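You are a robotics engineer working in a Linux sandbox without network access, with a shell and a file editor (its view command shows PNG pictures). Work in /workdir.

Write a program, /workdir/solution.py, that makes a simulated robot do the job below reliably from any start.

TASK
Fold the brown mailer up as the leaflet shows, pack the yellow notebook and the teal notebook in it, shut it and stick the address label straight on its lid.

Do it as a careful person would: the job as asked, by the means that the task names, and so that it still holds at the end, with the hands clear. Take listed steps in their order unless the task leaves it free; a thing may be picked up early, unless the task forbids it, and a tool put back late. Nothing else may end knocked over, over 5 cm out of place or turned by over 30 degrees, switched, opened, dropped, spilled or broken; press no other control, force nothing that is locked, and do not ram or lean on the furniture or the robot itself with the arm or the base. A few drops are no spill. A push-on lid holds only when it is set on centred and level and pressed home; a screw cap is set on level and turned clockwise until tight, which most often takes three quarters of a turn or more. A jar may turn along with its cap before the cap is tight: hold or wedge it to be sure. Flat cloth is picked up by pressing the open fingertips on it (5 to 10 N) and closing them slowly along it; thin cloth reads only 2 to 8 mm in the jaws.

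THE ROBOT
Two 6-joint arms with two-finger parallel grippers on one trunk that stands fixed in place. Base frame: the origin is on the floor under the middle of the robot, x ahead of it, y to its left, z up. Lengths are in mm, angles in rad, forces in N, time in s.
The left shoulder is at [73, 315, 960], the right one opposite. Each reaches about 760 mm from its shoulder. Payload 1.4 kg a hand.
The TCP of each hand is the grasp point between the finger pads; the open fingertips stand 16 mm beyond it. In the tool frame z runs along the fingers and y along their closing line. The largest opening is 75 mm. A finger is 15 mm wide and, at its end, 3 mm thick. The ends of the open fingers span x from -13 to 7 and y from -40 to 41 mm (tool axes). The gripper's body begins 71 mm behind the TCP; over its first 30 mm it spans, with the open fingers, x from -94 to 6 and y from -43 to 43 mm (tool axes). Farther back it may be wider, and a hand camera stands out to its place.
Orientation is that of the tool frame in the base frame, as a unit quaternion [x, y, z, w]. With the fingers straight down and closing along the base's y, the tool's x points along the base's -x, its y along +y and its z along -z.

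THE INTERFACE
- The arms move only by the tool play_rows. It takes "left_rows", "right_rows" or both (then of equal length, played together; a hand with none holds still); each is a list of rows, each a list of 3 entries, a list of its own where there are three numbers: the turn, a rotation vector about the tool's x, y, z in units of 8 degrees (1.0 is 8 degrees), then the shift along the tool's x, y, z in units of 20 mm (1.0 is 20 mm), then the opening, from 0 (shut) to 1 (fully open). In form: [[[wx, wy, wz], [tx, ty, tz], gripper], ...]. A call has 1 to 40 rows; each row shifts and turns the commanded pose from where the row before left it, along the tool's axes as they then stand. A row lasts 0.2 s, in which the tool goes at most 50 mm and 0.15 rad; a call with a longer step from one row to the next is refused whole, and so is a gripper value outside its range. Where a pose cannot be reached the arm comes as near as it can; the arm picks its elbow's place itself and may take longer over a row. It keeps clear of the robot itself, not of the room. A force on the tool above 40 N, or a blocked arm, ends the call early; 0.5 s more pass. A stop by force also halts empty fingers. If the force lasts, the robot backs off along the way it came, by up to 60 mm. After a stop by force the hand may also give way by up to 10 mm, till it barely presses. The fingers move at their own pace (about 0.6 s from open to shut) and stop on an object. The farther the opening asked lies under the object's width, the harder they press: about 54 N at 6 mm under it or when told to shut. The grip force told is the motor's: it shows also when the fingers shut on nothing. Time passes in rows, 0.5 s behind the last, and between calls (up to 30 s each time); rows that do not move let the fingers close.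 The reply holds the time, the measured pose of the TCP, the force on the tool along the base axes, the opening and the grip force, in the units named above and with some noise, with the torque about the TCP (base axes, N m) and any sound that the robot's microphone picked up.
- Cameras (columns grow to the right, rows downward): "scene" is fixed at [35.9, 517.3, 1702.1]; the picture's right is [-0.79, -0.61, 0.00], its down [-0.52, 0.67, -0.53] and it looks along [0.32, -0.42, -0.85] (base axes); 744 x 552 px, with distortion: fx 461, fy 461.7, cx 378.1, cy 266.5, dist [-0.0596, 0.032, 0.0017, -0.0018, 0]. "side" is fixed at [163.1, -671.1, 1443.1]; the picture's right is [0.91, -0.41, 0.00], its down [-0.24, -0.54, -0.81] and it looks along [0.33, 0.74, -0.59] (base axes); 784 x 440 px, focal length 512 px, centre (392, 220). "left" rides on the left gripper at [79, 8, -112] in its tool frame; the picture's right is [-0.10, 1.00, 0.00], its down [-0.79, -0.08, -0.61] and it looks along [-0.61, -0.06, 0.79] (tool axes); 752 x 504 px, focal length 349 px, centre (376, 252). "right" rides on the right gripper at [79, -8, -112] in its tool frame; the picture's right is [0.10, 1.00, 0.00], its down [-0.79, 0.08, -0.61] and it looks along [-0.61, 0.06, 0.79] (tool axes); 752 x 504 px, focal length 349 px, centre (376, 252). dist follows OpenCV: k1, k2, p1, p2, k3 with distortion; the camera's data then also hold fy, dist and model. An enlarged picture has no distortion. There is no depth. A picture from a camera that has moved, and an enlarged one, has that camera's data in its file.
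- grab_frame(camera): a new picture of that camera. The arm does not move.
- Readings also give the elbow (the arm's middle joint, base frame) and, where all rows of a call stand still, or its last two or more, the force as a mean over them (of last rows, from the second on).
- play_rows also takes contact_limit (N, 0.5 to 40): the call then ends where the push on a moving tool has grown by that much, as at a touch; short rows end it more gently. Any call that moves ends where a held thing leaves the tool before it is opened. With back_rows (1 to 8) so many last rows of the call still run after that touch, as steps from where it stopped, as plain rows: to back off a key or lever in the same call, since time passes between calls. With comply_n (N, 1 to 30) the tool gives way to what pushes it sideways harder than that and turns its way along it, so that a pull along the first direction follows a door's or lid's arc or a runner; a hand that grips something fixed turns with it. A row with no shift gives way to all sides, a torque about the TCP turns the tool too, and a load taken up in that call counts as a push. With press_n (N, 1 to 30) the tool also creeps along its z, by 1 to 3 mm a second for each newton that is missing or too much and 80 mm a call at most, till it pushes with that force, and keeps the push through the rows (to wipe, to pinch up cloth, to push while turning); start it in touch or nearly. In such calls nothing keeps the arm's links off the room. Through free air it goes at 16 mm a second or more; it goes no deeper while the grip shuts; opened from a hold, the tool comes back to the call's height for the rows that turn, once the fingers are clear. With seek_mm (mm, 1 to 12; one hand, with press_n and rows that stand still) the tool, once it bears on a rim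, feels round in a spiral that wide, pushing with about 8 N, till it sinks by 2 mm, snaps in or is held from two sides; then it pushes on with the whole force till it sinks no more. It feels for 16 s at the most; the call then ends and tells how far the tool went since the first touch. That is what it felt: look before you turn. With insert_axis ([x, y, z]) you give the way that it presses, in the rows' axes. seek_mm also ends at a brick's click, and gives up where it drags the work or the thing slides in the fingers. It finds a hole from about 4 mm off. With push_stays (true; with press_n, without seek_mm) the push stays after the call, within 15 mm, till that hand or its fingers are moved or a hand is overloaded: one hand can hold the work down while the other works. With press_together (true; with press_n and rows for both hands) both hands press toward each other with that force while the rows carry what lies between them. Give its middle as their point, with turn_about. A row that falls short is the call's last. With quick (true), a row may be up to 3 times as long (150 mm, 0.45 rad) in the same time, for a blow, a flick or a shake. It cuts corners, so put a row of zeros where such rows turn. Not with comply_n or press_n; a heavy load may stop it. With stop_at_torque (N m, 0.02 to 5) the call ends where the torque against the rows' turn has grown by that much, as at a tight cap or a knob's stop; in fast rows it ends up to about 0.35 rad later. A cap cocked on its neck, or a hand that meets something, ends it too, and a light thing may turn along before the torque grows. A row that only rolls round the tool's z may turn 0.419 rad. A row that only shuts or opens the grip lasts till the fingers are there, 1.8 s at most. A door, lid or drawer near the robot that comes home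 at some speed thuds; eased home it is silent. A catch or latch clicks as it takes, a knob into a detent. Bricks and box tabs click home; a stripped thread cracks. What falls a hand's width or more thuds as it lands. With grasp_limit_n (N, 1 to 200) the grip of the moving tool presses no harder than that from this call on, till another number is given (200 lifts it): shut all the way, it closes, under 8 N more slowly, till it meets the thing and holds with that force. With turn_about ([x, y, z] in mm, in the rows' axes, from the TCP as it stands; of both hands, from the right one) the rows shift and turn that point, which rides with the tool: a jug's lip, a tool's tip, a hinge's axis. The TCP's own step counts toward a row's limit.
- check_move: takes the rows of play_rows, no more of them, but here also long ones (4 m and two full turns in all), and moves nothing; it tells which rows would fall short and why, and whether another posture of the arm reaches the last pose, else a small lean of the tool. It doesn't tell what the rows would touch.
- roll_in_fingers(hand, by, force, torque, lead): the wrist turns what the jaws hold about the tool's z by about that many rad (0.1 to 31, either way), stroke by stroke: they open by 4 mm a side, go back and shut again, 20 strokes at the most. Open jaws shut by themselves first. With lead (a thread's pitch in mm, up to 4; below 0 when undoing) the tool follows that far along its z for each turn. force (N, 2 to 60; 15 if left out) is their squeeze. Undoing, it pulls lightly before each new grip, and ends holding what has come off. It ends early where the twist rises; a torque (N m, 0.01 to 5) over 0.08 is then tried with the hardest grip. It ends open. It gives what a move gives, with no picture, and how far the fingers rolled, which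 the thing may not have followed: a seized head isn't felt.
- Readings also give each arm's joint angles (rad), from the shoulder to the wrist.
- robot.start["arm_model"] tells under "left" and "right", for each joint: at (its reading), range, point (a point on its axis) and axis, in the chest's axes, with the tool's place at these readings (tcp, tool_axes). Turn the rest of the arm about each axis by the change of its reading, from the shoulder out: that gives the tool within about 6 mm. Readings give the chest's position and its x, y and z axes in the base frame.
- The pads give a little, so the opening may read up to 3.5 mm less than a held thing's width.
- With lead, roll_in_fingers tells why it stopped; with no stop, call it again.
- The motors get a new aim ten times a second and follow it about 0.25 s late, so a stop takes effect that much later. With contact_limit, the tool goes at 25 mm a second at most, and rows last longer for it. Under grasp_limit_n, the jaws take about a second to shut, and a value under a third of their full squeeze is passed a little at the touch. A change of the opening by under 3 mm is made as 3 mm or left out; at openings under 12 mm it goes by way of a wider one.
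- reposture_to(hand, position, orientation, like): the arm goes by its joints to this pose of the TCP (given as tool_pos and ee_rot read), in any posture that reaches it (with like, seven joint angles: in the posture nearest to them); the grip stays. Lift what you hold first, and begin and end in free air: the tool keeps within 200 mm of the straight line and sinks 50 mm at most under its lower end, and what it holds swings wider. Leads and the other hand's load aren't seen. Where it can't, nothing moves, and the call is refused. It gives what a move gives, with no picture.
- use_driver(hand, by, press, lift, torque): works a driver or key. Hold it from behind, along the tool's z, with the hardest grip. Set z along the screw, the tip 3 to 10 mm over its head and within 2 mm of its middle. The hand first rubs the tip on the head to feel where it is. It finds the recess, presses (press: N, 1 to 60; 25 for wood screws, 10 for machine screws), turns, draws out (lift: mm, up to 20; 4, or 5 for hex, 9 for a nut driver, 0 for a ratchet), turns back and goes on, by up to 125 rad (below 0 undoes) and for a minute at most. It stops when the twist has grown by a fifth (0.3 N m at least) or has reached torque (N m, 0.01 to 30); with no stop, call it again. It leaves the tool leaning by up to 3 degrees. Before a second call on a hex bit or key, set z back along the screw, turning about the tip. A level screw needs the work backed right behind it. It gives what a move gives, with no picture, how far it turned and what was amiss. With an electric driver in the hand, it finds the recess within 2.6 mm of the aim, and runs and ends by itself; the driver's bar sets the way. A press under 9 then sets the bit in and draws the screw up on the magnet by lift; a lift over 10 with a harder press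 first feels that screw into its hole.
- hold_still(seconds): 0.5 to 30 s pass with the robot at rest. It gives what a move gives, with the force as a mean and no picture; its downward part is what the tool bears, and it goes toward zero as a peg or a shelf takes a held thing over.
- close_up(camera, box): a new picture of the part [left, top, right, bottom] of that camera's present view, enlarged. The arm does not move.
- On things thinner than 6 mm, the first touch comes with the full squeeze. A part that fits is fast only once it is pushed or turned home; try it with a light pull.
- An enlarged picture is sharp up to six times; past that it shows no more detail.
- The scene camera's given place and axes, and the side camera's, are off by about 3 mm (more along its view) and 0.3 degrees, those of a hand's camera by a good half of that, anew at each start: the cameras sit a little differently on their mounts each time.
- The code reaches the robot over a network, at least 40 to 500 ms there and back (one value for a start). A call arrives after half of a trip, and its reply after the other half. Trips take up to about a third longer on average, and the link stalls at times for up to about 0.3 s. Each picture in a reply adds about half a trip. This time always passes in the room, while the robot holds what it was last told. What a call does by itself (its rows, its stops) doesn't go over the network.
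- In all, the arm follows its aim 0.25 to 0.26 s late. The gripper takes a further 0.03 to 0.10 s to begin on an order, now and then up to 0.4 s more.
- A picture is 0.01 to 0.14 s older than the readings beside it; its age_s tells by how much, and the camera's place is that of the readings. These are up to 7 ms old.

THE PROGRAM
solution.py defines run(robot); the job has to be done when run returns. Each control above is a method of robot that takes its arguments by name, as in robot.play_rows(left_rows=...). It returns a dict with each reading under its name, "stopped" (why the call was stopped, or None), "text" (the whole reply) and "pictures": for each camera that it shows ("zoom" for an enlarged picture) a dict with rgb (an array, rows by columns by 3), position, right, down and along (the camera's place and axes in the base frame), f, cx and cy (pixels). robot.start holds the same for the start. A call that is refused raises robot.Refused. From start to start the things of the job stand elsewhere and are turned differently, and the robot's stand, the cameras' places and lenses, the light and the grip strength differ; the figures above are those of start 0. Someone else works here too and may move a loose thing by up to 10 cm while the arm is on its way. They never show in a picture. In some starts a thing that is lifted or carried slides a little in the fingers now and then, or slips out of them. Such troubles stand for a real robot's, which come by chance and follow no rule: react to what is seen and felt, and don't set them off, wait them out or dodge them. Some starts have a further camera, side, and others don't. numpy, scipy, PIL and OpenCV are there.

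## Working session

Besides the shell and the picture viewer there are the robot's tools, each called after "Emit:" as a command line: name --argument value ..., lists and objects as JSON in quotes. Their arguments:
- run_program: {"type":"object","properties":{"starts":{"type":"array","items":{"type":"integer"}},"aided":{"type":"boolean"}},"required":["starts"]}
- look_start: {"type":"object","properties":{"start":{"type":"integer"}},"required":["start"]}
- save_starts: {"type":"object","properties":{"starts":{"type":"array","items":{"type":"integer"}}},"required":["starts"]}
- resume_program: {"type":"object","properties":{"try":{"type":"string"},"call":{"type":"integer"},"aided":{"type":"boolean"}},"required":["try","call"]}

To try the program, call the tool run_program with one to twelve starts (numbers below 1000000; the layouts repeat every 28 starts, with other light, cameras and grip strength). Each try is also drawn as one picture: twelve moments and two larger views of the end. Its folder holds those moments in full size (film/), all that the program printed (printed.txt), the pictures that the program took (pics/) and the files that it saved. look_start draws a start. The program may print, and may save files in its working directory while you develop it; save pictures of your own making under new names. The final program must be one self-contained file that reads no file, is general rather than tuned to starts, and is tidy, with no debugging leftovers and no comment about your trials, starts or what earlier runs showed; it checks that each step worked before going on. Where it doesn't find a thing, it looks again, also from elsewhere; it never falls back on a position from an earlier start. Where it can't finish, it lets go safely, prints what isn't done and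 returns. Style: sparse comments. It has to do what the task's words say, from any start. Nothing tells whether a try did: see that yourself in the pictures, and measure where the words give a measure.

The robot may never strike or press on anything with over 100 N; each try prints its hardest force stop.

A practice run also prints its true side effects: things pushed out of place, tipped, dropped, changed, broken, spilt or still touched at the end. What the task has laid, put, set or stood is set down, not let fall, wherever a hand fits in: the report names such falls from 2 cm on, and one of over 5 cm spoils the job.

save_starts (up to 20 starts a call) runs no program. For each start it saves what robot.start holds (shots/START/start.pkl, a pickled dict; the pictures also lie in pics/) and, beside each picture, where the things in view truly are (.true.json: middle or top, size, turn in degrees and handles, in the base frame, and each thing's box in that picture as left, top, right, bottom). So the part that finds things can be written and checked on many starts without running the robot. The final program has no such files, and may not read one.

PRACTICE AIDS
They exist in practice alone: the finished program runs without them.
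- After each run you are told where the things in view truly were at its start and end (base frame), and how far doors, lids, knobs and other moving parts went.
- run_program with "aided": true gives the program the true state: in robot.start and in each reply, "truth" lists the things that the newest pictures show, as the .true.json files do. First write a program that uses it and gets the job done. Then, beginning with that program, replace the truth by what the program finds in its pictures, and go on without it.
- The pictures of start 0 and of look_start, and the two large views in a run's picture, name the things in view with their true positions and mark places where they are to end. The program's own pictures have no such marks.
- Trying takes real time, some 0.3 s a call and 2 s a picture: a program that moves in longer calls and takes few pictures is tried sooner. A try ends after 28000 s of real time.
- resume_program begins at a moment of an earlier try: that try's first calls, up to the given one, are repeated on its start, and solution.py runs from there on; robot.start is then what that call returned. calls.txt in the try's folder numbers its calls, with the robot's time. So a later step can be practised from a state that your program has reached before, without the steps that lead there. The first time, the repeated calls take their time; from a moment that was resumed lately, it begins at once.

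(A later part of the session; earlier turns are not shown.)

```bash
cd /workdir; cat core.py model.py arm.py
```

```text
import collections
import contextlib
import copy
import re

import numpy as np
import cv2
from scipy.ndimage import grey_erosion
from scipy.spatial import ConvexHull
from scipy.spatial.transform import Rotation as Rot

np.set_printoptions(precision=1, suppress=True, linewidth=200)
HANDS = ('left', 'right')
X, Y, Z = np.eye(3)
TIP = np.array([0, 0, 16.])
TABLE = 760.0
RANDOM = np.random.default_rng(1)


class Stuck(Exception):
    pass


def other(hand):
    return HANDS[hand == 'left']


def unit(v):
    v = np.asarray(v, float)
    return v / np.linalg.norm(v)


def rot(v):
    return cv2.Rodrigues(np.asarray(v, float))[0]


def rotvec(R):
    return Rot.from_matrix(R).as_rotvec()


def pose(R=None, p=None):
    T = np.eye(4)
    if R is not None:
        T[:3, :3] = R
    if p is not None:
        T[:3, 3] = p
    return T


def inv(T):
    return pose(T[:3, :3].T, -T[:3, :3].T @ T[:3, 3])


def apply(T, P):
    return np.asarray(P, float) @ T[:3, :3].T + T[:3, 3]


def hinge(point, axis, angle):
    R = rot(np.asarray(axis, float) * angle)
    return pose(R, point - R @ point)


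def aim(z, x):
    """Tool orientation with the fingers along z and the camera side toward x."""
    z = unit(z)
    x = unit(x - np.dot(x, z) * z)
    return np.column_stack([x, np.cross(z, x), z])


def blend(A, B, s):
    return pose(A[:3, :3] @ rot(s * rotvec(A[:3, :3].T @ B[:3, :3])), A[:3, 3] + s * (B[:3, 3] - A[:3, 3]))


def wrap(a):
    return (a + np.pi) % (2 * np.pi) - np.pi


class Chain:
    """Kinematics of one arm; joint vectors have six entries."""
    REST = np.array([0, 0, np.pi / 2, np.pi / 2, np.pi / 2, 0])
    LO = np.array([-2.583, -1.536, 0.035, -1.536, 0.035, -2.059])
    HI = np.array([3.019, 2.059, 3.054, 1.536, 3.107, 2.059])

    def __init__(self, hand):
        s = self.s = 1 if hand == 'left' else -1
        self.base = np.array([60., 300 * s, 960])
        self.points = self.base + np.array([[0, 0, 0], [20, 0, 0], [20, 0, 264], [265, 0, 324], [265, 0, 250], [265, 0, 250.]])
        self.axes = np.array([-s * Z, Y, Y, Y, s * X, s * Z])
        self.tool = pose(np.diag([-1., 1, -1]), self.base + [221, 0, 83.7])

    def links(self, q):
        T, out = np.eye(4), []
        for p, a, d in zip(self.points, self.axes, q - self.REST):
            T = T @ hinge(p, a, d)
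            out.append(T)
        return out

    def fk(self, q):
        return self.links(q)[-1] @ self.tool

    def ik(self, T):
        x, z = T[:3, 0], T[:3, 2]
        w = T[:3, 3] - 166.3 * z - 44 * x - self.base
        az = np.arctan2(w[1], w[0])
        e, n = np.array([np.cos(az), np.sin(az), 0]), np.array([-np.sin(az), np.cos(az), 0])
        pitch = np.arctan2(-z @ e, -z[2])
        side = np.arcsin(np.clip(z @ n, -1, 1))
        r, h = w @ e + 74 * np.sin(pitch) - 20, w[2] + 74 * np.cos(pitch)
        a, b, d = 264., np.hypot(245, 60), np.hypot(r, h)
        bend = np.arccos(np.clip((d * d - a * a - b * b) / (2 * a * b), -1, 1))
        q2 = np.arctan2(r, h) - np.arctan2(b * np.sin(bend), a + b * np.cos(bend))
        q3 = bend + np.arctan2(60, 245)
        q = np.array([-self.s * az, q2, q3, wrap(pitch + np.pi - q2 - q3), np.pi / 2 + self.s * side, 0])
        R = self.fk(q)[:3, :3]
        q[5] = -self.s * np.arctan2(x @ R[:, 1], x @ R[:, 0])
        return q, d - (a + b)

    def margin(self, T):
        """Least distance to a joint's end in rad; negative where the pose is out of reach."""
        q, over = self.ik(T)
        return min(np.min(q - self.LO), np.min(self.HI - q), -over / 100)


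def _mirror(pts):
    return [(-x, y) for x, y in pts[::-1]]


def _panels():
    """name: (parent, a point of the crease, its axis, outline), in the flat blank's frame; z = 0 is mid card."""
    arc = [(82.5 - 22 + 22 * np.cos(a), 253 + 22 * np.sin(a)) for a in np.linspace(0, np.pi / 2, 5)]
    notch = [(11 * np.cos(a), -110.5 + 11 * np.sin(a)) for a in np.linspace(np.pi, 0, 7)]
    P = {'floor': (None, None, None, [(-98.2, -62.5), (98.2, -62.5), (98.2, 62.5), (-98.2, 62.5)]),
         'front': ('floor', (0, -62.5), -X, [(-95, -110.5)] + notch + [(95, -110.5), (95, -62.5), (-95, -62.5)]),
         'back': ('floor', (0, 62.5), X, [(-95, 62.5), (95, 62.5), (95, 110.5), (-95, 110.5)]),
         'lid': ('back', (0, 110.5), X, [(-87.3, 110.5), (87.3, 110.5), (87.3, 232), (-87.3, 232)]),
         'tuck': ('lid', (0, 232), X, [(-82.5, 232), (82.5, 232)] + arc + _mirror(arc))}
    ear = [(95, 65.7), (149.5, 65.7), (153.5, 69.7), (153.5, 93), (128.5, 106.5), (95, 109)]
    side = {'fear': ('front', 95, [(x, -y) for x, y in ear[::-1]]),
            'bear': ('back', 95, ear),
            'outer': ('floor', 98.2, [(98.2, -64), (146.2, -64), (146.2, 64), (98.2, 64)]),
            'top': ('outer', 146.2, [(146.2, -60), (153, -60), (153, 60), (146.2, 60)]),
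            'inner': ('top', 153, [(153, -59.7), (199.2, -57), (199.2, 57), (153, 59.7)]),
            'wing': ('lid', 87.3, [(87.3, 113), (94, 114.5), (101, 119.5), (110, 131), (119, 146.5), (126.4, 165),
                                   (126.4, 212), (87.3, 225.5)])}
    for s, tag in ((1, 'R'), (-1, 'L')):
        for name, (parent, x, pts) in side.items():
            P[name + tag] = (parent + tag if parent in side else parent, (s * x, 0), -s * Y, pts if s > 0 else _mirror(pts))
    return {k: (a, b and np.array([*b, 0.]), c, np.array([(x, y, 0.) for x, y in d])) for k, (a, b, c, d) in P.items()}


PANELS = _panels()


def panel_poses(B, angles):
    out = {}
    for name, (parent, point, axis, _) in PANELS.items():
        out[name] = B if parent is None else out[parent] @ hinge(point, axis, np.radians(angles.get(name, 0)))
    return out


class Arm(Chain):
    """An arm with a model of how its true pose differs from its readings."""
    MASS = np.array([0, 1.47, 0.98, 0.47, 0.4, 0.65])
    CENTRES = np.array([[0, 0, 0], [20, 0, 132], [142, 0, 318], [285, 0, 270], [265, 0, 240], [262, 0, 175.]])
    FLEX = np.radians([0, 0.07, 0.08, 0.38, 0.9, 0])
    PLAY = np.radians([0.135, 0.02, 0, 0, 0, 0.035])
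    STIFF = np.array([80, 80, 80, 10, 10, 10.])
    DRAG = np.radians([0.17, 0.35, 0.25, 0.15, 0.2, 0.22])
    SIGMA = np.r_[np.radians([1.2, 1, 1, 2.5, 2.5, 2.5, 1.2, 1.2, 0.01]), 6, 6, 4, np.radians([0.15] * 3), 2, 2, 2]

    def __init__(self, hand, reading):
        super().__init__(hand)
        self.hand = hand
        self.errors = np.zeros(18)
        self.way = np.zeros(6)
        self.q = None
        self.update(reading)
        self.cmd, self.grip, self.push, self.lead = self.read.copy(), 1.0, np.zeros(3), np.zeros(6)
        self.goal, self.load, self.tip, self.rests = None, [], TIP, 20
        s = self.s
        self.mount = pose(aim([-0.6087, -0.0609 * s, 0.7911], [-0.0995 * s, 0.995, 0]), [79.1, 7.9 * s, -112.5])

    def update(self, reading):
        h = self.hand
        q = np.delete(reading[h + '_joint angles'], 2)
        self.read = self.fk(q)
        self.width = reading[h + '_gripper_width']
        if self.q is not None:
            self.way = np.clip(self.way + (q - self.q) / 0.003, -1, 1)
        self.q = q

    def sag(self, q):
        links = np.array(self.links(q))
        R, t = links[:, :3, :3], links[:, :3, 3]
        at = np.einsum('nij,nj->ni', R, self.points) + t
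        centres = np.einsum('nij,nj->ni', R, self.base + self.CENTRES) + t
        mass = np.cumsum(self.MASS[::-1])[::-1]
        moment = np.cumsum((centres * self.MASS[:, None])[::-1], 0)[::-1] - mass[:, None] * at
        return self.FLEX * 9.81e-3 * (np.cross(moment, -Z) * np.einsum('nij,nj->ni', R, self.axes)).sum(1)

    def stand(self, errors):
        return nudge(pose(None, self.base), errors[6:12]) @ pose(None, -self.base)

    def loaded(self):
        return self.q + self.sag(self.q) - self.PLAY * self.way

    def true(self, q=None, errors=None):
        """The tool's true pose for loaded joint angles (the present ones if none are given)."""
        e = self.errors if errors is None else errors
        return self.stand(e) @ self.fk((self.loaded() if q is None else q) + e[:6])

    def bent(self):
        """The tool's true pose while it bears on something."""
        return self.true(self.loaded() - self.FLEX * self.STIFF * (self.ik(self.cmd)[0] - self.q - self.DRAG * self.way))

    def camera(self, q=None, errors=None):
        return nudge(self.true(q, errors) @ self.mount, (self.errors if errors is None else errors)[12:])

    def joints_for(self, T):
        q = self.ik(inv(self.stand(self.errors)) @ T)[0] - self.errors[:6]
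        return q - self.sag(q)

    def command(self, q, push, lead):
        """The pose to command so that the joints come to q while the fingertips push with a force."""
        q = q + self.DRAG * lead
        if push.any():
            links = self.links(q)
            tip = apply(links[-1] @ self.tool, self.tip)
            torque = [np.cross(T[:3, :3] @ a, tip - apply(T, p)) @ push / 1000 for T, a, p in zip(links, self.axes, self.points)]
            q = q + (1 / self.STIFF + self.FLEX) * torque
        return self.fk(q)

    def slack(self, T):
        T = inv(self.stand(self.errors)) @ T
        q, over = self.ik(T)
        q = q - self.errors[:6]
        return min(np.min(q - self.LO), np.min(self.HI - q), q[2] - 0.55, -over / 100 + 0.5)


class Rig:
    """Moves both arms along paths of true poses."""

    def __init__(self, robot):
        self.robot, self.reply, self.clicks = robot, robot.start, 0
        self.arms = {h: Arm(h, robot.start) for h in HANDS}

    def __getitem__(self, hand):
        return self.arms[hand]

    def send(self, aims, **options):
        """aims: per hand, one (commanded pose, opening) for each row."""
        while all(aims.values()):
            aims, rows = self.spaced(aims), {}
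            for h, seq in aims.items():
                arm, rows[h + '_rows'] = self[h], []
                for T, g in seq[:40]:
                    D = inv(arm.cmd) @ T
                    rows[h + '_rows'].append([(rotvec(D[:3, :3]) / np.radians(8)).tolist(), (D[:3, 3] / 20).tolist(), float(g)])
                    arm.cmd, arm.grip = T, g
            idle = {h: arm.read for h, arm in self.arms.items() if h not in aims}
            self.take(self.robot.play_rows(**rows, **options))
            stop = self.reply['stopped']
            if not stop:
                aims = {h: seq[40:] for h, seq in aims.items()}
                continue
            told = {h: (arm.cmd, arm.grip) for h, arm in self.arms.items()}  # a stop sets both hands' commands to where they are
            for h, arm in self.arms.items():
                arm.cmd, arm.rests = idle.get(h, arm.read).copy(), 0 if h in aims else min(arm.rests, 2)
            row = re.search(r'row (\d+)', stop)
            if row and 'left the tool' in stop and not any(arm.load for arm in self.arms.values()):
                rest = {h: seq[min(int(row[1]), len(seq)) - 1:] for h, seq in aims.items()}
                aims = {h: rest.get(h, [told[h]] * max(map(len, rest.values()))) for h in HANDS}
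                continue
            for arm in self.arms.values():
                arm.goal, arm.push = None, np.zeros(3)
            raise Stuck(stop)

    def spaced(self, aims):
        """The aims with more rows put in where a step is too long."""
        out, last = {h: [] for h in aims}, {h: self[h].cmd for h in aims}
        for row in zip(*aims.values()):
            steps = [inv(last[h]) @ T for h, (T, _) in zip(aims, row)]
            length = max(max(np.linalg.norm(D[:3, 3]) / 48, np.linalg.norm(rotvec(D[:3, :3])) / 0.145) for D in steps)
            n = 1 if length < 1 else int(1.6 * length) + 1
            for h, (T, opening) in zip(aims, row):
                out[h] += [(blend(last[h], T, k / n), opening) for k in range(1, n + 1)]
                last[h] = T
        return out

    def take(self, reply):
        self.reply = reply
        self.clicks += str(reply.get('heard')).count('click')
        for arm in self.arms.values():
            arm.update(reply)

    def drive(self, plans, rest=0, **options):
        """plans: per hand, one (joint angles, opening, push) for each row."""
        aims = {}
        for h, plan in plans.items():
            arm, aims[h] = self[h], []
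            before = arm.q
            for q, opening, push in plan:
                arm.lead = np.clip(arm.lead + (q - before) / 0.003, -1, 1)
                aims[h].append((arm.command(q, push, arm.lead), opening))
                before, arm.push = q, push
            aims[h] += aims[h][-1:] * rest
        self.send(aims, **options)

    def follow(self, paths, step=12.0, turn=0.1, rest=0, **options):
        """paths: per hand, equally many stations (true pose[, opening[, push]]); the way between them is straight."""
        now = {h: (self[h].true() if self[h].goal is None else self[h].goal, self[h].grip, self[h].push) for h in paths}
        plans = {h: [] for h in paths}
        for stations in zip(*paths.values()):
            goal = {}
            for h, s in zip(paths, stations):
                s = (s if isinstance(s, tuple) else (s,)) + (None, None)
                goal[h] = tuple(old if new is None else np.asarray(new, float) for old, new in zip(now[h], s))
            n = 1
            for h in paths:
                D = inv(now[h][0]) @ goal[h][0]
                n = max(n, np.linalg.norm(D[:3, 3]) / step, np.linalg.norm(rotvec(D[:3, :3])) / turn,
                        np.linalg.norm((goal[h][2] - now[h][2]) / [1.4, 1.4, 3.5]))
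            n = int(np.ceil(n - 1e-3))
            for h in paths:
                (A, ga, fa), (B, gb, fb) = now[h], goal[h]
                plans[h] += [(self[h].joints_for(blend(A, B, s)), ga + (gb - ga) * s, fa + (fb - fa) * s) for s in np.arange(1, n + 1) / n]
            now = goal
        for h in paths:
            self[h].goal = now[h][0]
        self.drive(plans, rest, **options)

    def go(self, hand, *stations, **options):
        self.follow({hand: stations}, **options)

    def jaws(self, hand, opening, **options):
        self.send({hand: [(self[hand].cmd, opening)]}, **options)

    def wait(self, seconds):
        self.take(self.robot.hold_still(seconds=seconds))
```

```bash
cd /workdir; cat bench.py
```

```text
BOOK = block((-73, 73), (-4, 4), (-47, 47))
HOLDER = block((-60, 60), (-52, 52), (-1.5, 32))
FEEDER = [block((-60, 60), (-9, 99), (-1.5, 73.5)), block((-50, 50), (-19, -9), (63.5, 73.5))]
LABEL = block((-30, 30), (-42.5, 42.5), (-1, 1))
FRONT, BACK, SIDE = pose(rot(Z * np.pi), -62.5 * Y), pose(None, 62.5 * Y), pose(rot(-Z * np.pi / 2), 98.2 * X)
NOBODY = ([], [])


def at(R, p, tip=TIP):
    """The tool pose with orientation R that has a point of the tool at p."""
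    return pose(R, np.asarray(p, float) - R @ np.asarray(tip, float))


def up(height):
    return pose(None, height * Z)


def tool(toward, lean, camera):
    """Fingers leaning from straight down toward a bearing, the camera at another bearing (degrees)."""
    a, t, c = np.radians([toward, lean, camera])
    return rot(t * np.array([np.sin(a), -np.cos(a), 0])) @ aim(-Z, [np.cos(c), np.sin(c), 0])


def standing(R, p, opening=0.0):
    """Like at, with the lowest point of the fingers at the height of p."""
    T = at(R, p)
    return up(p[2] - lowest([(f, T @ pose(None, [0, s * 37.5 * opening, 0])) for s in (1, -1) for f in FINGERS[s]])) @ T


def station(frame, T, opening=0.0, push=0 * Z):
    """A tool pose with its opening and push, given in a frame that may be a mirror image."""
    return frame @ T @ np.diag([1, np.sign(np.linalg.det(frame)), 1, 1]), opening, frame[:3, :3] @ push


def radial(angle):
    """Along a flap folded by an angle about the x axis, and square to it in the way it folds."""
    c, s = np.cos(np.radians(angle)), np.sin(np.radians(angle))
    return np.array([0, c, s]), np.array([0, -s, c])


class Routes:
    """The cheapest ways along which the mailer can slide, on a grid of x, y and yaw."""
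    NEXT = np.stack(np.mgrid[-1:2, -1:2, -1:2], -1)
    LENGTHS = np.linalg.norm(NEXT * [15, 15, 26], axis=-1)

    def __init__(self, angles, things, rim, depth, left, x):
        self.grid = np.stack(np.meshgrid(x + np.arange(-90, 181, 15), np.arange(-345, 346, 15), np.arange(0, 360, 10), indexing='ij'), -1)
        self.outline = np.vstack([apply(T, CUT[name][0]) for name, T in panel_poses(np.eye(4), angles).items()])[::4]
        self.rim, free = rim, np.zeros((400, 250), np.uint8)
        free[:int(left / 4) + 200, 30:int(depth / 4)] = 1
        for parts in things:
            cv2.fillConvexPoly(free, cv2.convexHull(np.int32(corners(parts)[:, :2] / 4 + [0, 200])), 0)
        self.room = 4 * (cv2.distanceTransform(free, cv2.DIST_L2, 5) - cv2.distanceTransform(1 - free, cv2.DIST_L2, 5))
        self.tolls = np.array([self.toll(row) for row in self.grid])
        self.tolls[[0, -1]] = self.tolls[:, [0, -1]] = 1e4

    def toll(self, places):
        """What it costs to come near other things or the table's edge."""
        P = (places[..., :1] + 1j * places[..., 1:2]) + np.exp(1j * np.radians(places[..., 2:])) * (self.outline[:, 0] + 1j * self.outline[:, 1])
        room = self.room[np.clip(P.imag / 4 + 200, 0, 399).astype(int), np.clip(P.real / 4, 0, 249).astype(int)].min(-1)
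        overhang = self.rim + 68 - np.minimum(P.real.mean(-1) + 15, places[..., 0])
        return (np.maximum(35 - room, 0) / 6) ** 2 + 20 * np.maximum(5 - room, 0) + (np.maximum(overhang, 0) / 4) ** 2

    def spread(self, place):
        self.costs = np.full(self.tolls.shape, 1e7)
        self.costs.flat[np.linalg.norm(apart(self.grid, place), axis=-1).argmin()] = 0
        for _ in range(60):
            self.costs = np.minimum(self.costs, self.tolls + grey_erosion(self.costs, structure=-self.LENGTHS, mode='wrap'))

    def way_to(self, cell):
        """The poses that lead to a cell, without the start."""
        way = []
        while self.costs[cell] > 0:
            way.insert(0, placed(self.grid[cell]))
            cells = (cell + self.NEXT.reshape(-1, 3)) % self.costs.shape
            cell = tuple(cells[np.argmin(self.costs[tuple(cells.T)] + np.where(self.LENGTHS > 0, self.LENGTHS, 1e7).ravel())])
        return way


def placed(place):
    return flat_pose(*place[:2], np.radians(place[2]))


def apart(places, place):
    d = places - np.asarray(place, float)
    d[..., 2] = np.degrees(wrap(np.radians(d[..., 2])))
    return d


class Bench:
    """Knows where things stand, and slides the mailer to where the hands have room."""
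    FINE = np.r_[0.7, 0.7, 0.5, [1.5] * (len(NAMES) - 1)]

    def __init__(self, robot):
        self.rig = Mover(robot)
        self.eyes = Eyes(self.rig)
        self.B, self.angles, self.loose, self.locked = None, dict.fromkeys(NAMES[1:], 0.0), {}, []
        self.holder, self.feeder, self.waiting = None, None, list(SLOTS)
        self.depth, self.wary = 630.0, False

    def survey(self):
        rig, eyes, views = self.rig, self.eyes, []
        if self.B is None:
            self.B, views = eyes.calibrate()
            self.update()
            self.depth = max(self.depth, corners(rig.things['mailer'])[:, 0].max() + 10)
            self.widen(rig.things['mailer'])
        views += [eyes.shoot(c) for c in eyes.offsets]
        for hand in HANDS:
            views.append(eyes.scan(hand))
            rig.park(hand)
        rig.rim = rig.rim or table_edge(views)
        self.find_holder(views)
        self.find_feeder(views)
        rig.floor, rig.depth = TABLE, max(self.depth + 25, self.holder[0, 3] + 125, self.feeder[0, 3] + 60)

    def widen(self, parts):
        """The room's wall is some way beyond whatever stands on the table."""
        self.rig.wall = max(self.rig.wall, corners(parts)[:, 1].max() + 45)

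    def find(self, what, marks, T, views, *sight):
        """Looks at a thing from new places until two pictures agree on where it is; T is where it was last seen."""
        yaws, fresh = np.arange(0, 360, 6) if T is None else np.degrees(yaw_of(T)) + np.arange(-48, 49, 6), []
        T = locate(views, marks, yaws)[1] if T is None else T
        for attempt in range(8):
            hand = HANDS[attempt % 2 if attempt in (4, 5) else int(T[1, 3] < 0)]
            self.rig.park(other(hand))
            fresh.append(self.eyes.scan(hand, views) if attempt in (4, 5) else self.eyes.regard(hand, T, marks, fresh, *sight))
            T = locate([*views, *fresh], marks, yaws)[1]
            best = sorted(fresh, key=lambda view: likeness([view], marks, T))[-2:]
            score, T = polish(best, marks, T, (2, 1))
            self.found(what, T, [likeness([v], marks, T) for v in fresh])  #DEV
            if score > 1 and likeness(best[:1], marks, T) > 0.3:
                return T
        raise Stuck(f'the {what} is not in sight')

    def find_holder(self, views=()):
        marks = [mark for colour in self.waiting for mark in book_marks(colour, SLOTS[colour][1])]
        self.holder = self.find('notebook holder', marks, self.holder, views, Y, 0.6)
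        self.stock()
        self.widen(self.rig.things['holder'])

    def stock(self, without=None):
        self.rig.things['holder'] = [(HOLDER, self.holder)] + [(BOOK, self.holder @ pose(None, SLOTS[c])) for c in self.waiting if c != without]

    def find_feeder(self, views=()):
        self.feeder = self.find('label', FEEDER_MARKS, self.feeder, views)
        self.rig.things['feeder'] = [(part, self.feeder) for part in FEEDER]

    def update(self):
        coming = {name: middle for name, (_, middle, _) in self.loose.items()}
        self.rig.things['mailer'] = card_solids(self.B, self.angles) + (card_solids(self.B, {**self.angles, **coming}) if coming else [])

    def expect(self, **outcomes):
        """Notes the lowest, likeliest and highest angle at which creases will rest after the coming move."""
        self.loose.update(outcomes)
        self.update()

    def tracker(self, views, B, shift, ranges):
        fast = [name + tag for tag in self.locked for name in ('fear', 'bear', 'outer', 'top', 'inner')]
        covered = [name for name in fast if 'ear' in name] + (['wingL', 'wingR', 'tuck'] if self.angles['lid'] > 60 else [])
        sigma = [0.3 if name in fast + covered else np.ptp(ranges[name]) / 2 if name in ranges else 3 for name in NAMES[1:]]
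        return Tracker(views, Tracker.pack(B, self.angles), np.r_[shift, shift, shift / 2, sigma], covered)

    def track(self, views, shift, ranges):
        """The best fit to some views, with its quality; a poor one is tried again from a rough search."""
        fits = []
        for widened in range(3):
            B = self.B
            if widened:
                B = locate(views, mailer_marks(self.angles), np.degrees(yaw_of(B)) + np.arange(-44, 45, 4), B[:2, 3], 140)[1]
            if widened == 2:
                ranges = {name: (-30, 130) for name in NAMES[1:] if name[-1] not in self.locked or 'wing' in name}
            tracker = self.tracker(views, B, shift, ranges)
            fits.append((tracker.search(ranges) - 0.04 * widened, tracker))
            if max(quality for quality, _ in fits) > (0.72, 0.55, 0)[widened]:
                break
        return max(fits, key=lambda fit: fit[0])

    def look(self, hands=HANDS, shift=6.0):
        """Measures the mailer; each picture is taken from where it tells the most."""
        eyes, ranges = self.eyes, {name: (low, high) for name, (low, _, high) in self.loose.items()}
        self.angles.update({name: middle for name, (_, middle, _) in self.loose.items()})
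        tracker, views = self.tracker([], self.B, shift, ranges), []
        middle = corners(card_solids(self.B, self.angles)).mean(0)
        wanted = [0, 1, 2] + [NAMES.index(name) + 2 for name in ranges]
        worth = lambda view: -0.5 * np.log(tracker.foresee(view)[1] + self.FINE ** 2) @ np.where(np.isin(np.arange(len(self.FINE)), wanted), 1, 0.3)
        for attempt in range(5):
            views = views[-2:] + [eyes.peek(hands, middle, worth, views)]
            if not attempt:
                count, camera = max([(0, '')] + [(tracker.foresee(eyes.preview(c))[0], c) for c in eyes.offsets])
                views += [eyes.shoot(camera, middle, 280)] if count > 50 else []
            quality, fit = self.track(views, shift, ranges)
            sure = np.all(np.diag(fit.spread)[wanted] < 6 * self.FINE[wanted] ** 2) and len(views) > 1
            self.looked(quality, fit, views, sure)  #DEV
            if quality > (0.6 if attempt < 3 else 0.45) and (sure or attempt):
                self.B, angles = fit.unpack(fit.state)
                self.angles.update(angles)
                self.loose = {}
                return self.update()
            tracker = fit if quality > 0.6 else tracker
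        raise Stuck('the mailer is not in sight')

    def approach(self, hand, T, opening):
        """Goes to a pose near the mailer, and makes sure that it has not been moved meanwhile."""
        self.rig.travel(hand, T, opening, rest=2)
        if self.wary and not self.loose:
            self.wary, tracker = False, self.tracker([self.eyes.shoot(hand)], self.B, 2.0, {})
            tracker.fit((5, 4, 3))
            self.glanced(tracker)  #DEV
            if tracker.found.sum() < 0.4 * (tracker.sought.sum() - 30):
                raise Stuck('the mailer has been moved')

    def put(self, hand, T, opening, force):
        self.approach(hand, up(30) @ T, opening)
        above, touching = (up(4) @ T, opening, 0 * Z), (T, opening, -1.5 * Z)
        self.rig.go(hand, above, above, touching, touching, touching, (T, opening, -force * Z), step=10)

    def lift(self, hand, height=60):
        T = self.rig[hand].true()
        self.rig.go(hand, (T, None, 0 * Z), up(height) @ T, step=15)

    def frame(self, side):
        return self.B @ np.diag([side, 1., 1, 1])

    def settle(self, *options, shun=()):
        """Slides the mailer until the hands have room. Each option is (y, yaw, stations): the place liked best, and
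        the (hands, station) that must be possible for the mailer as it stands. Returns the number of the one reached."""
        rig, x, before, known = self.rig, max(400, self.rig.rim + 72), inv(self.B), {}
        routes = Routes(self.angles, [rig.things['holder'], rig.things['feeder'], *shun], rig.rim, self.depth, rig.wall - 15, x)

        def dislike(k, places):
            return 2 * routes.toll(places) + np.abs(apart(places, [x, *options[k][:2]])) @ [1 / 3, 1 / 8, 1 / 1.5]

        def cramp(k, place):
            if (k, *place) not in known:
                D = placed(place) @ before
                rooms = [max(rig.clearance(h, (D @ T, opening, D[:3, :3] @ push), NOBODY, [], 16) for h in hands) for hands, (T, opening, push) in options[k][2]]
                known[(k, *place)] = sum((16 - room) ** 2 / 4 for room in rooms)
            return known[(k, *place)]

        dislikes = np.array([[dislike(k, row) for row in routes.grid] for k in range(len(options))])
        for moves in range(14):
            here = Tracker.pack(self.B, self.angles)[:3]
            stay, option = min((dislike(k, here) + cramp(k, here), k) for k in range(len(options)))
            routes.spread(here)
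            costs, best, goal = dislikes + 0.04 * routes.costs, stay - 10, None
            for i in np.argsort(costs, axis=None)[:400]:
                k, *cell = np.unravel_index(i, costs.shape)
                if costs.flat[i] >= best:
                    break
                cost = costs.flat[i] + cramp(k, routes.grid[tuple(cell)])
                if cost < best:
                    best, goal = cost, tuple(cell)
            print('settle', here, round(stay), '->', goal and routes.grid[goal], round(best), len(known))  #DEV
            if goal is None or moves > 11 and stay < best + 40:
                return option
            way = routes.way_to(goal) or [placed(routes.grid[goal])]
            self.carry(way) if self.angles['front'] > 70 and self.angles['lid'] < 30 else self.drag(way[:6][-1])
        raise Stuck('the mailer does not get to where the hands have room')

    def drag(self, goal):
        """Slides the mailer toward a pose with two fingertips on it. It follows only in part, and turns only while it slides, so they go in loops."""
        rig, options, force = self.rig, [], 10
        way = [blend(self.B, goal, s) for s in np.linspace(0, 1.25, 6)]
        height = 49.5 if self.angles['lid'] > 60 else 1.5
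        for hand in HANDS:
            for x, y, camera in np.ndindex(3, 6 if self.angles['back'] < 3 else 2, 12):
                T = standing(tool(0, 0, 30 * camera), [40 * x - 40, 40 * y - 20, height], 1.0)
                slack = np.minimum.accumulate([min(rig[hand].slack(B @ T), ((B @ T)[0, 3] - rig.rim - 45) / 100) for B in way])
                n = int(np.sum(slack >= 0.1))
                if n > 1:
                    options.append((n + 2 * min(slack[n - 1], 0.4) - np.hypot(40 * x - 40, 40 * y - 60) / 400, n, hand, T))
        for _, n, hand, T in sorted(options, key=lambda option: -option[0]):
            moments = [((B @ T, 1, -force * Z), NOBODY, card_solids(B, self.angles, ['floor']) if self.angles['back'] > 60 > self.angles['lid'] else []) for B in way[:n]]
            if all(rig.clearance(hand, *moment) > 6 for moment in moments):
                break
        else:
            raise Stuck('no hand reaches the mailer')
        rig.park(other(hand))
        self.put(hand, self.B @ T, 1, force)
        end = way[n - 1]
        loops = np.ceil(max(280 * abs(wrap(yaw_of(end) - yaw_of(self.B))) - np.linalg.norm((end @ T - self.B @ T)[:3, 3]) - 20, 0) / 130)
        poses = [pose(None, rot(2 * np.pi * loops * s * Z)[0] * min(22, 90 * loops * min(s, 1 - s))) @ blend(self.B, end, s) @ T for s in np.linspace(0, 1, int(10 * loops) + n)]
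        rig.go(hand, *[(B, 1, force * (0.42 * unit((B - A)[:3, 3]) - Z)) for A, B in zip(poses, poses[1:])], step=16, rest=2)
        self.note(f'dragged {loops} to {Tracker.pack(end, self.angles)[:3]}', hand)  #DEV
        self.B = blend(self.B, end, 0.72)
        self.update()
        self.lift(hand, 35)
        self.look([hand], 15)

    def carry(self, way):
        """Takes the mailer by its front wall and slides it along as much of a way as one grip allows."""
        rig, angle = self.rig, self.angles['front']
        way = [self.B] + [way[i] for i in np.unique(np.round(np.linspace(-1, len(way) - 1, 6)[1:]).clip(0).astype(int))]
        grip = lambda x, slant, camera, lean: FRONT @ at(rot(X * np.radians(angle - 90 + lean)) @ tool(0, slant, 180 * (camera > 0)), x * X + 24 * radial(angle + lean)[0])
        for n in range(len(way), 1, -1):
            moments = [(B, rise, card_solids(B, self.angles, ['front'])) for B, rise in [(way[n - 1], 38), (way[0], 38)] + [(B, 0) for B in way[:n]]]
            with contextlib.suppress(Stuck):
                hand, found = rig.either(lambda *x: [((up(rise) @ B @ grip(*x), 0.3, 0 * Z), card) for B, rise, card in moments], [0, 0, 0, 12], [55, 25, 50, 10])
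                break
        else:
            raise Stuck('no hand reaches the front wall')
        T = grip(*found)
        self.approach(hand, up(38) @ self.B @ T, 0.5)
        rig.go(hand, self.B @ T)
        rig.jaws(hand, 0, grasp_limit_n=20)
        self.note('gripped', hand)  #DEV
        rig.go(hand, *[B @ T for B in way[1:n]], step=18, rest=2)
        self.B = way[n - 1]
        self.update()
        rig.jaws(hand, 0.5, grasp_limit_n=200)
        rig.go(hand, up(38) @ self.B @ T)
        self.look([hand])
```

```bash
cd /workdir; cat track.py
```

```text
NAMES = list(PANELS)
CORNER = np.array([-215.0, -125.0])


def _chart():
    """The number of the panel at each half millimetre of the flat blank."""
    chart = np.full((840, 860), 255, np.uint8)
    for i, (*_, outline) in enumerate(PANELS.values()):
        cv2.fillPoly(chart, [np.int32((outline[:, :2] - CORNER) * 32 - 8)], i, shift=4)
    return chart


CHART = _chart()


def charted(P, chart=CHART):
    ij = np.clip((P[..., :2] - CORNER) * 2, 0, [859, 839]).astype(int)
    return chart[ij[..., 1], ij[..., 0]]


def _rims(step=5.0):
    """Points on the cut edges and creases: panel, place, outward direction, and whether it is a crease."""
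    rows = []
    for i, (parent, point, axis, outline) in enumerate(PANELS.values()):
        for a, b in zip(outline, np.roll(outline, -1, 0)):
            n, out = max(1, round(np.linalg.norm(b - a) / step)), np.cross(unit(b - a), Z)
            for p in a + (b - a) * (np.arange(n)[:, None] + 0.5) / n:
                if charted(p + out) == 255 and not (abs(p[0]) > 198 and abs(abs(p[1]) - 33) < 14):
                    rows.append([i, *p, *out, 0])
                elif parent and np.linalg.norm(np.cross(p - point, axis)) < 0.1:
                    rows += [[i, *p, *out, s] for s in (1, -1)]
    rows = np.array(rows)
    return rows[:, 0].astype(int), rows[:, 1:4], rows[:, 4:7], rows[:, 7]


def _lineage():
    """Which panels each crease carries."""
    carries = np.eye(len(NAMES), dtype=bool)
    for i, (parent, *_) in enumerate(PANELS.values()):
        if parent:
            carries[:, i] |= carries[:, NAMES.index(parent)]
    return carries


RIM_PANEL, RIM, RIM_OUT, RIM_CREASE = _rims()
CARRIES = _lineage()
# Per point: its panel, place and direction across; in the picture its place and a millimetre across and along; half the width of its line.
Edges = collections.namedtuple('Edges', 'panel Q across uv step run half')


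def stacked(B, angles):
    return np.array(list(panel_poses(B, angles).values()))


def dot(a, b):
    return np.einsum('...i,...i->...', a, b)


def first_hit(poses, eye, P):
    """How far before each point the ray from the eye meets card (mm); -inf if it meets none."""
    R = poses[:, :3, :3]
    start, ways = np.einsum('kji,kj->ki', R, eye - poses[:, :3, 3])[:, None], (P - eye) @ R
    t = -start[..., 2] / np.where(np.abs(ways[..., 2]) < 1e-6, 1e-6, ways[..., 2])
    met = (charted(start + t[..., None] * ways) == np.arange(len(R))[:, None]) & (t > 0)
    return (1 - np.where(met, t, np.inf).min(0)) * np.linalg.norm(P - eye, axis=1)


def shown_edges(view, T, poses, panels):
    """The card's edges in a view. A cut face shows as a dark line; elsewhere the card's colour ends."""
    keep = panels[RIM_PANEL]
    panel, crease, eye = RIM_PANEL[keep], RIM_CREASE[keep], T[:3, 3]
    R = poses[panel, :3, :3]
    P, out, normal = np.einsum('nij,nj->ni', R, RIM[keep]) + poses[panel, :3, 3], np.einsum('nij,nj->ni', R, RIM_OUT[keep]), R[:, :, 2]
    along = np.cross(normal, out)
    across = np.cross(along, P - eye)
    slant = np.linalg.norm(across, axis=1) / np.linalg.norm(P - eye, axis=1)
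    across *= (np.where(crease != 0, crease, np.where(dot(across, out) < 0, -1, 1)) / np.linalg.norm(across, axis=1))[:, None]
    half = 1.5 * np.where(crease != 0, 1, np.abs(dot(normal, across)))
    facing = (crease == 0) & (dot(eye - P, out) > 0)
    lined = facing & (half * view.f[0] / np.linalg.norm(P - eye, axis=1) > 1.2)
    Q = P + np.where(facing, 0, half)[:, None] * across
    near = P + np.where(crease != 0, 1.5 * across.T, 1.5 * normal.T * np.sign(dot(eye - P, normal))).T
    own, inside, beyond = first_hit(poses, eye, np.vstack([near, near - 3 * across, P + (half[:, None] + 2.5) * across])).reshape(3, -1)
    uv = view.project(Q, T)
    seen = (own < 2) & (beyond < 2) & (slant > 0.35) & (lined | (inside > -np.inf) & (beyond == -np.inf))
    seen &= view.inside(uv, 4) & view.clear(uv) & ((Q - eye) @ T[:3, 2] > 60)
    step, run = (view.project(Q + way, T) - uv for way in (across, along))
    return Edges(*(column[seen] for column in (panel, Q, across, uv, step, run, lined * half)))


def contrasts(view, edges, reach):
    """Where each edge point shows best nearby (mm across), and with what contrast."""
    scale = np.linalg.norm(edges.step, axis=1)[:, None, None]
    t = np.linspace(-reach, reach, 2 * int(min(reach * 2, 14)) + 1)
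    line, way = edges.uv[:, None] + t[:, None] * edges.step[:, None], edges.step[:, None] / scale
    half = way * np.maximum(1.1, scale * max(0.8, t[1] - t[0]))
    before = sample(view.warm, line - half)
    fall, level = (before - sample(view.warm, line + half)) * (before < 150), np.abs(before) + 25
    grey, wide, lined = view.brightness(), way * (scale * edges.half[:, None, None] + 0.7), edges.half[:, None] > 0
    darkest = lambda uv: np.min([sample(grey, uv + k * edges.run[:, None]) for k in (-2.4, 0, 2.4)], 0)
    sides = np.minimum(darkest(line - wide), darkest(line + wide))
    fall, level = np.where(lined, sides - darkest(line), fall) * view.clear(line), np.where(lined, sides + 15, level)
    k, i = np.arange(len(line)), np.argmax(fall * (1 - 0.5 * (t / reach) ** 2), 1).clip(1, len(t) - 2)
    a, b, c = fall[k, i - 1], fall[k, i], fall[k, i + 1]
    return t[i] + np.clip((a - c) / np.minimum(a - 2 * b + c, -1e-6) / 2, -1, 1) * (t[1] - t[0]), b / level[k, i]


def rates(poses, panel, Q, across):
    """How edge points move across with the mailer's x, y and turn and with each crease (per mm or degree)."""
    points = np.array([apply(T, 0 * Z if p[1] is None else p[1]) for T, p in zip(poses, PANELS.values())])
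    axes = np.array([T[:3, :3] @ (Z if p[2] is None else p[2]) for T, p in zip(poses, PANELS.values())])
    turns = dot(np.cross(axes, Q[:, None] - points), across[:, None]) * CARRIES[:, panel].T
    return np.c_[across[:, :2], np.radians(turns)]


def system(view, poses, edges):
    """The rates of edge points with the state and with the camera's turn and shift, and their noise."""
    camera = -np.c_[np.cross(edges.Q - view.T[:3, 3], edges.across), edges.across]
    return rates(poses, *edges[:3]), camera, np.hypot(0.6, 0.5 / np.linalg.norm(edges.step, axis=1))


class Tracker:
    """Fits the mailer's place and creases to the edges in some views. The state is x, y, yaw and the creases, in mm and degrees."""
    WOBBLE = np.array([0.003] * 3 + [0.8] * 3)

    def __init__(self, views, state, sigma, covered=()):
        self.views, self.mean, self.sigma, self.state = views, state.copy(), sigma, state.copy()
        self.nudges, self.spread = np.zeros((len(views), 6)), np.diag(sigma ** 2)
        self.panels = np.array([name not in covered for name in NAMES])

    @staticmethod
    def pack(B, angles):
        return np.r_[B[:2, 3], np.degrees(yaw_of(B)), [angles[name] for name in NAMES[1:]]]

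    @staticmethod
    def unpack(state):
        return flat_pose(*state[:2], np.radians(state[2])), dict(zip(NAMES[1:], state[3:]))

    def edges(self, state, panels=True):
        poses = stacked(*self.unpack(state))
        for k, view in enumerate(self.views):
            T = pose(rot(self.nudges[k, :3]) @ view.T[:3, :3], view.T[:3, 3] + self.nudges[k, 3:])
            found = shown_edges(view, T, poses, self.panels & panels)
            if len(found[0]):
                yield k, view, poses, found

    def foresee(self, view):
        """How many edge points a further view would show, and the variances of the state with it."""
        poses = stacked(*self.unpack(self.state))
        *parts, noise = system(view, poses, shown_edges(view, view.T, poses, self.panels))
        J, n = np.hstack(parts) / (3 * noise[:, None]), len(self.state)
        H = J.T @ J + np.diag(np.r_[np.zeros(n), self.WOBBLE ** -2.0])
        H[:n, :n] += np.linalg.inv(self.spread)
        return len(noise), np.diag(np.linalg.inv(H))[:n]

    def fit(self, reaches, panels=True):
        """Leaves the covariance of the state, and per panel the edge points looked for and found."""
        n = len(self.state)
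        prior = np.r_[self.sigma, np.tile(self.WOBBLE, len(self.views))] ** -2.0
        for reach in reaches:
            rows, misses, noises = [np.zeros((0, len(prior)))], [[]], [[]]
            self.sought, self.found = np.zeros((2, len(NAMES)))
            for k, view, poses, edges in self.edges(self.state, panels):
                miss, share = contrasts(view, edges, reach)
                J, ok = np.zeros((len(miss), len(prior))), share > 0.13
                J[:, :n], J[:, n + 6 * k:n + 6 * k + 6], noise = system(view, poses, edges)
                rows, misses, noises = rows + [J[ok]], misses + [miss[ok]], noises + [noise[ok]]
                self.sought += np.bincount(edges.panel, minlength=len(NAMES))
                self.found += np.bincount(edges.panel[ok & (np.abs(miss) < 1.8 * noise)], minlength=len(NAMES))
            J, miss, noise = np.vstack(rows), np.concatenate(misses), np.concatenate(noises)
            off, change = np.r_[self.state - self.mean, self.nudges.ravel()], np.zeros(len(prior))
            for width in (0.7 * reach, 0.5 * reach, 0.35 * reach, 0.35 * reach):
                weight = 0.25 / noise ** 2 / (1 + ((miss - J @ change) / np.maximum(width, 1.5 * noise)) ** 2) ** 2
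                H = J.T @ (J * weight[:, None]) + np.diag(prior)
                change = np.linalg.solve(H, J.T @ (weight * miss) - prior * off)
            self.state += change[:n]
            self.nudges += change[n:].reshape(-1, 6)
        self.spread = np.linalg.inv(H)[:n, :n]

    def agreement(self, state, panels):
        """Edge points found less those missed, plus the card-coloured area that the state explains."""
        total, poses = 0.0, stacked(*self.unpack(state))
        for _, view, _, edges in self.edges(state, panels):
            total += (np.clip(contrasts(view, edges, 2.0)[1] / 0.3, 0, 1) - 0.45).sum()
        for view in self.views:
            seen = view.shows('card')[::4, ::4]
            mask = np.zeros(seen.shape, np.uint8)
            for T, (*_, outline) in zip(poses, PANELS.values()):
                cv2.fillPoly(mask, [np.int32(np.clip(view.project(apply(T, outline)), -3000, 3000) * 4)], 1, shift=4)
            total += (mask * seen).sum() * (4 * np.linalg.norm(poses[0, :3, 3] - view.T[:3, 3]) / view.f[0]) ** 2 / 80
        return total

    def search(self, ranges):
        """Fits the panels that have stayed, then tries each loose crease over its range."""
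        loose = [i for i, name in enumerate(NAMES) if name in ranges]
        self.fit((16, 10, 6, 4, 3), ~CARRIES[loose].any(0))
        for i in loose:
            later = [j for j in loose if j > i]
            panels = CARRIES[i] & ~CARRIES[later].any(0)
            length = max(np.linalg.norm(np.cross(RIM[panels[RIM_PANEL]] - PANELS[NAMES[i]][1], PANELS[NAMES[i]][2]), axis=1))
            tries = np.tile(self.state, (int(np.radians(np.ptp(ranges[NAMES[i]])) * length / 3.5) + 2, 1))
            tries[:, i + 2] = np.linspace(*ranges[NAMES[i]], len(tries))
            self.state = max(tries, key=lambda s: self.agreement(s, panels) - 0.5 * ((s[i + 2] - self.mean[i + 2]) / self.sigma[i + 2]) ** 2)
            self.fit((4,), ~CARRIES[later].any(0))
        self.fit((6, 4, 3, 2.5, 2.5))
        return self.found.sum() / (self.sought.sum() + 20)


def plane(z, x=(-100, 1100), y=(-700, 700), mm=4.0):
    xs, ys = np.meshgrid(np.arange(*x, mm), np.arange(*y, mm))
    return np.stack([xs, ys, np.full(xs.shape, z)], -1)


def flat_pose(x, y, yaw):
    return pose(rot(Z * yaw), [x, y, TABLE + 1.5])


def yaw_of(T):
    return np.arctan2(T[1, 0], T[0, 0])


def patch(colour, sign, xs, ys, zs):
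    """Marks: points above the table at which a colour is to show (sign 1) or not to show (-1)."""
    return [(colour, sign, np.array([(x, y, z - 1.5) for x in np.atleast_1d(xs) for y in np.atleast_1d(ys) for z in np.atleast_1d(zs)], float))]


SLOTS = {'teal': np.array([0, -28, 53.5]), 'yellow': np.array([0, 28, 53.5])}


def book_marks(colour, y=0.0, edge=4):
    xs, zs, ends = np.linspace(edge - 73, 73 - edge, 13), (44, 60, 76, 92), np.array([-73 - edge, 73 + edge])
    return patch(colour, 1, xs, y, zs) + patch(colour, -1, ends, y, zs) + patch(colour, -1, xs, y, 104 + edge) + patch(colour, -1, xs, [y - 14, y + 14], 124)


def flat_book_marks(colour, z):
    xs, ys = np.linspace(-68, 68, 12), np.linspace(-38, 38, 7)
    return patch(colour, 1, xs, ys, z) + patch(colour, -1, [-79, 79], ys, z) + patch(colour, -1, xs, [-53, 53], z)


def label_marks(edge=3.0, z=75, ground='bright'):
    xs, ys, both = np.linspace(-26, 26, 14), np.linspace(-5, 38, 12), np.array([-1, 1])
    rim = patch(ground, 1, (30 - edge) * both, ys, z) + patch(ground, 1, xs, 42.5 - edge, z)
    return rim + patch(ground, -1, (30 + edge) * both, ys, z) + patch(ground, -1, xs, 42.5 + edge, z)


FEEDER_MARKS = (label_marks(4) + patch('bright', 1, [-26, 26], np.linspace(-38, -10, 8), 75) + patch('bright', 1, np.linspace(-20, 20, 6), np.linspace(-12, 30, 6), 75)
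                + patch('bright', -1, [-48, 48], np.linspace(0, 88, 8), 75) + patch('bright', -1, np.linspace(-40, 40, 6), [65, 85], 75))


def mailer_marks(angles):
    poses = stacked(np.eye(4), angles)
    inner = plane(0, (-200, 204), (-108, 276), 12).reshape(-1, 3)
    inner = inner[charted(inner) < 255]
    rim = np.flatnonzero(RIM_CREASE == 0)[::2]
    moved = lambda panel, P: np.einsum('nij,nj->ni', poses[panel, :3, :3], P) + poses[panel, :3, 3]
    return [('card', 1, moved(charted(inner), inner)), ('card', -1, moved(RIM_PANEL[rim], RIM[rim] + 10 * RIM_OUT[rim]))]


def likeness(views, marks, T):
    """How well marks at a pose match: 1 for each view in which all do."""
    total = 0.0
    for view in views:
        cover = 4 * np.sign(apply(inv(T), view.T[:3, 3])[1]) * Y  # a notebook shows the side that faces the camera
        total += sum(sign * sample(view.shows(colour), view.project(apply(T, P + cover * (colour in SLOTS)))).sum() for colour, sign, P in marks)
    return total / sum(len(P) for *_, P in marks)


def polish(views, marks, T, steps=(4, 2, 1), lift=0.0):
    """Climbs to the best likeness by turning and shifting in the marks' plane, and out of it with lift."""
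    best, moves = likeness(views, marks, T), np.diag([0.02, 1, 1, lift])
    for step in steps:
        for _ in range(8):
            tries = [T @ pose(rot(Z * d[0]), d[1:]) for d in step * np.r_[moves, -moves]]
            score, k = max((likeness(views, marks, tried), k) for k, tried in enumerate(tries))
            if score <= best:
                break
            best, T = score, tries[k]
    return best, T


def locate(views, marks, yaws, around=(450, 0), span=(240, 620)):
    """The best pose on the table within the arms' reach for marks, with its likeness; yaws are in degrees."""
    n, layers = int(max(np.hypot(*P[:, :2].T).max() for *_, P in marks) / 4) + 2, {}
    box = [(c - s - 4 * n, c + s + 4 * n + 1) for c, s in zip(around, np.broadcast_to(span, 2))]
    for colour, sign, P in marks:
        for level in np.unique(P[:, 2] // 16):
            layers.setdefault((colour, level), []).extend((*p, sign) for p in P[P[:, 2] // 16 == level])
    maps = []
    for (colour, _), rows in layers.items():
        rows = np.array(rows)
        grid = plane(TABLE + 1.5 + rows[:, 2].mean(), *box)
        maps.append((rows, cv2.blur(sum(sample(view.shows(colour), view.project(grid)) for view in views), (2, 2), anchor=(0, 0))))
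    best = (-np.inf, None)
    for yaw in np.radians(yaws):
        score = 0
        for rows, seen in maps:
            shape, ij = np.zeros((2 * n + 1, 2 * n + 1), np.float32), ((rows[:, :3] @ rot(Z * yaw).T)[:, :2] / 4 + n).astype(int)
            np.add.at(shape, (ij[:, 1], ij[:, 0]), rows[:, 3])
            score = score + cv2.matchTemplate(seen, shape, cv2.TM_CCORR)
        i, j = np.unravel_index(score.argmax(), score.shape)
        if score[i, j] > best[0]:
            best = (score[i, j], flat_pose(*grid[i + n, j + n, :2], yaw))
    return polish(views, marks, best[1])


def table_edge(views):
    """The x at which the table begins, from the views that don't show its front."""
    grid, votes = plane(TABLE, (150, 420), (-320, 320), 3), 0
    for view in views:
        seen = sample(view.shows('bright'), view.project(grid))
        steps = np.minimum(seen[:, 3:], -seen[:, :-3]).clip(0).sum(0)
        votes = votes + steps * np.where(view.T[0, 3] > grid[0, 3:, 0] - 30, 1, 0.2)
    return grid[0, np.argmax(np.convolve(votes, [1, 2, 1], 'same')), 0] + 4.5
```

```bash
cd /workdir; pgrep -af python | head; cat dryall.sh dsum.sh; ls -la /tmp/d*.txt; grep -c '####' /tmp/d*.txt
```

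```text
cd /workdir
(TB=1 Q=1 python off.py "$1" $3 > /tmp/d0.txt 2>&1 &
TB=1 Q=1 python off.py "$2" $3 > /tmp/d1.txt 2>&1 ; wait)
cat /tmp/d0.txt /tmp/d1.txt | grep -v '^== .* 0 #' | grep -v -- '-> None' | sed -E "s/'(left|right) table': -1\.[0-9],? ?//; s/'(left|right) slack': -?[0-9]\.[0-9],? ?//g" | grep -v '!! {}' | cut -c1-${1:-230}
-rw-r--r-- 1 agent agent 42247 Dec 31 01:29 /tmp/d0.txt
-rw-r--r-- 1 agent agent     0 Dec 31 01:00 /tmp/d1.txt
/tmp/d0.txt:21
/tmp/d1.txt:0
```

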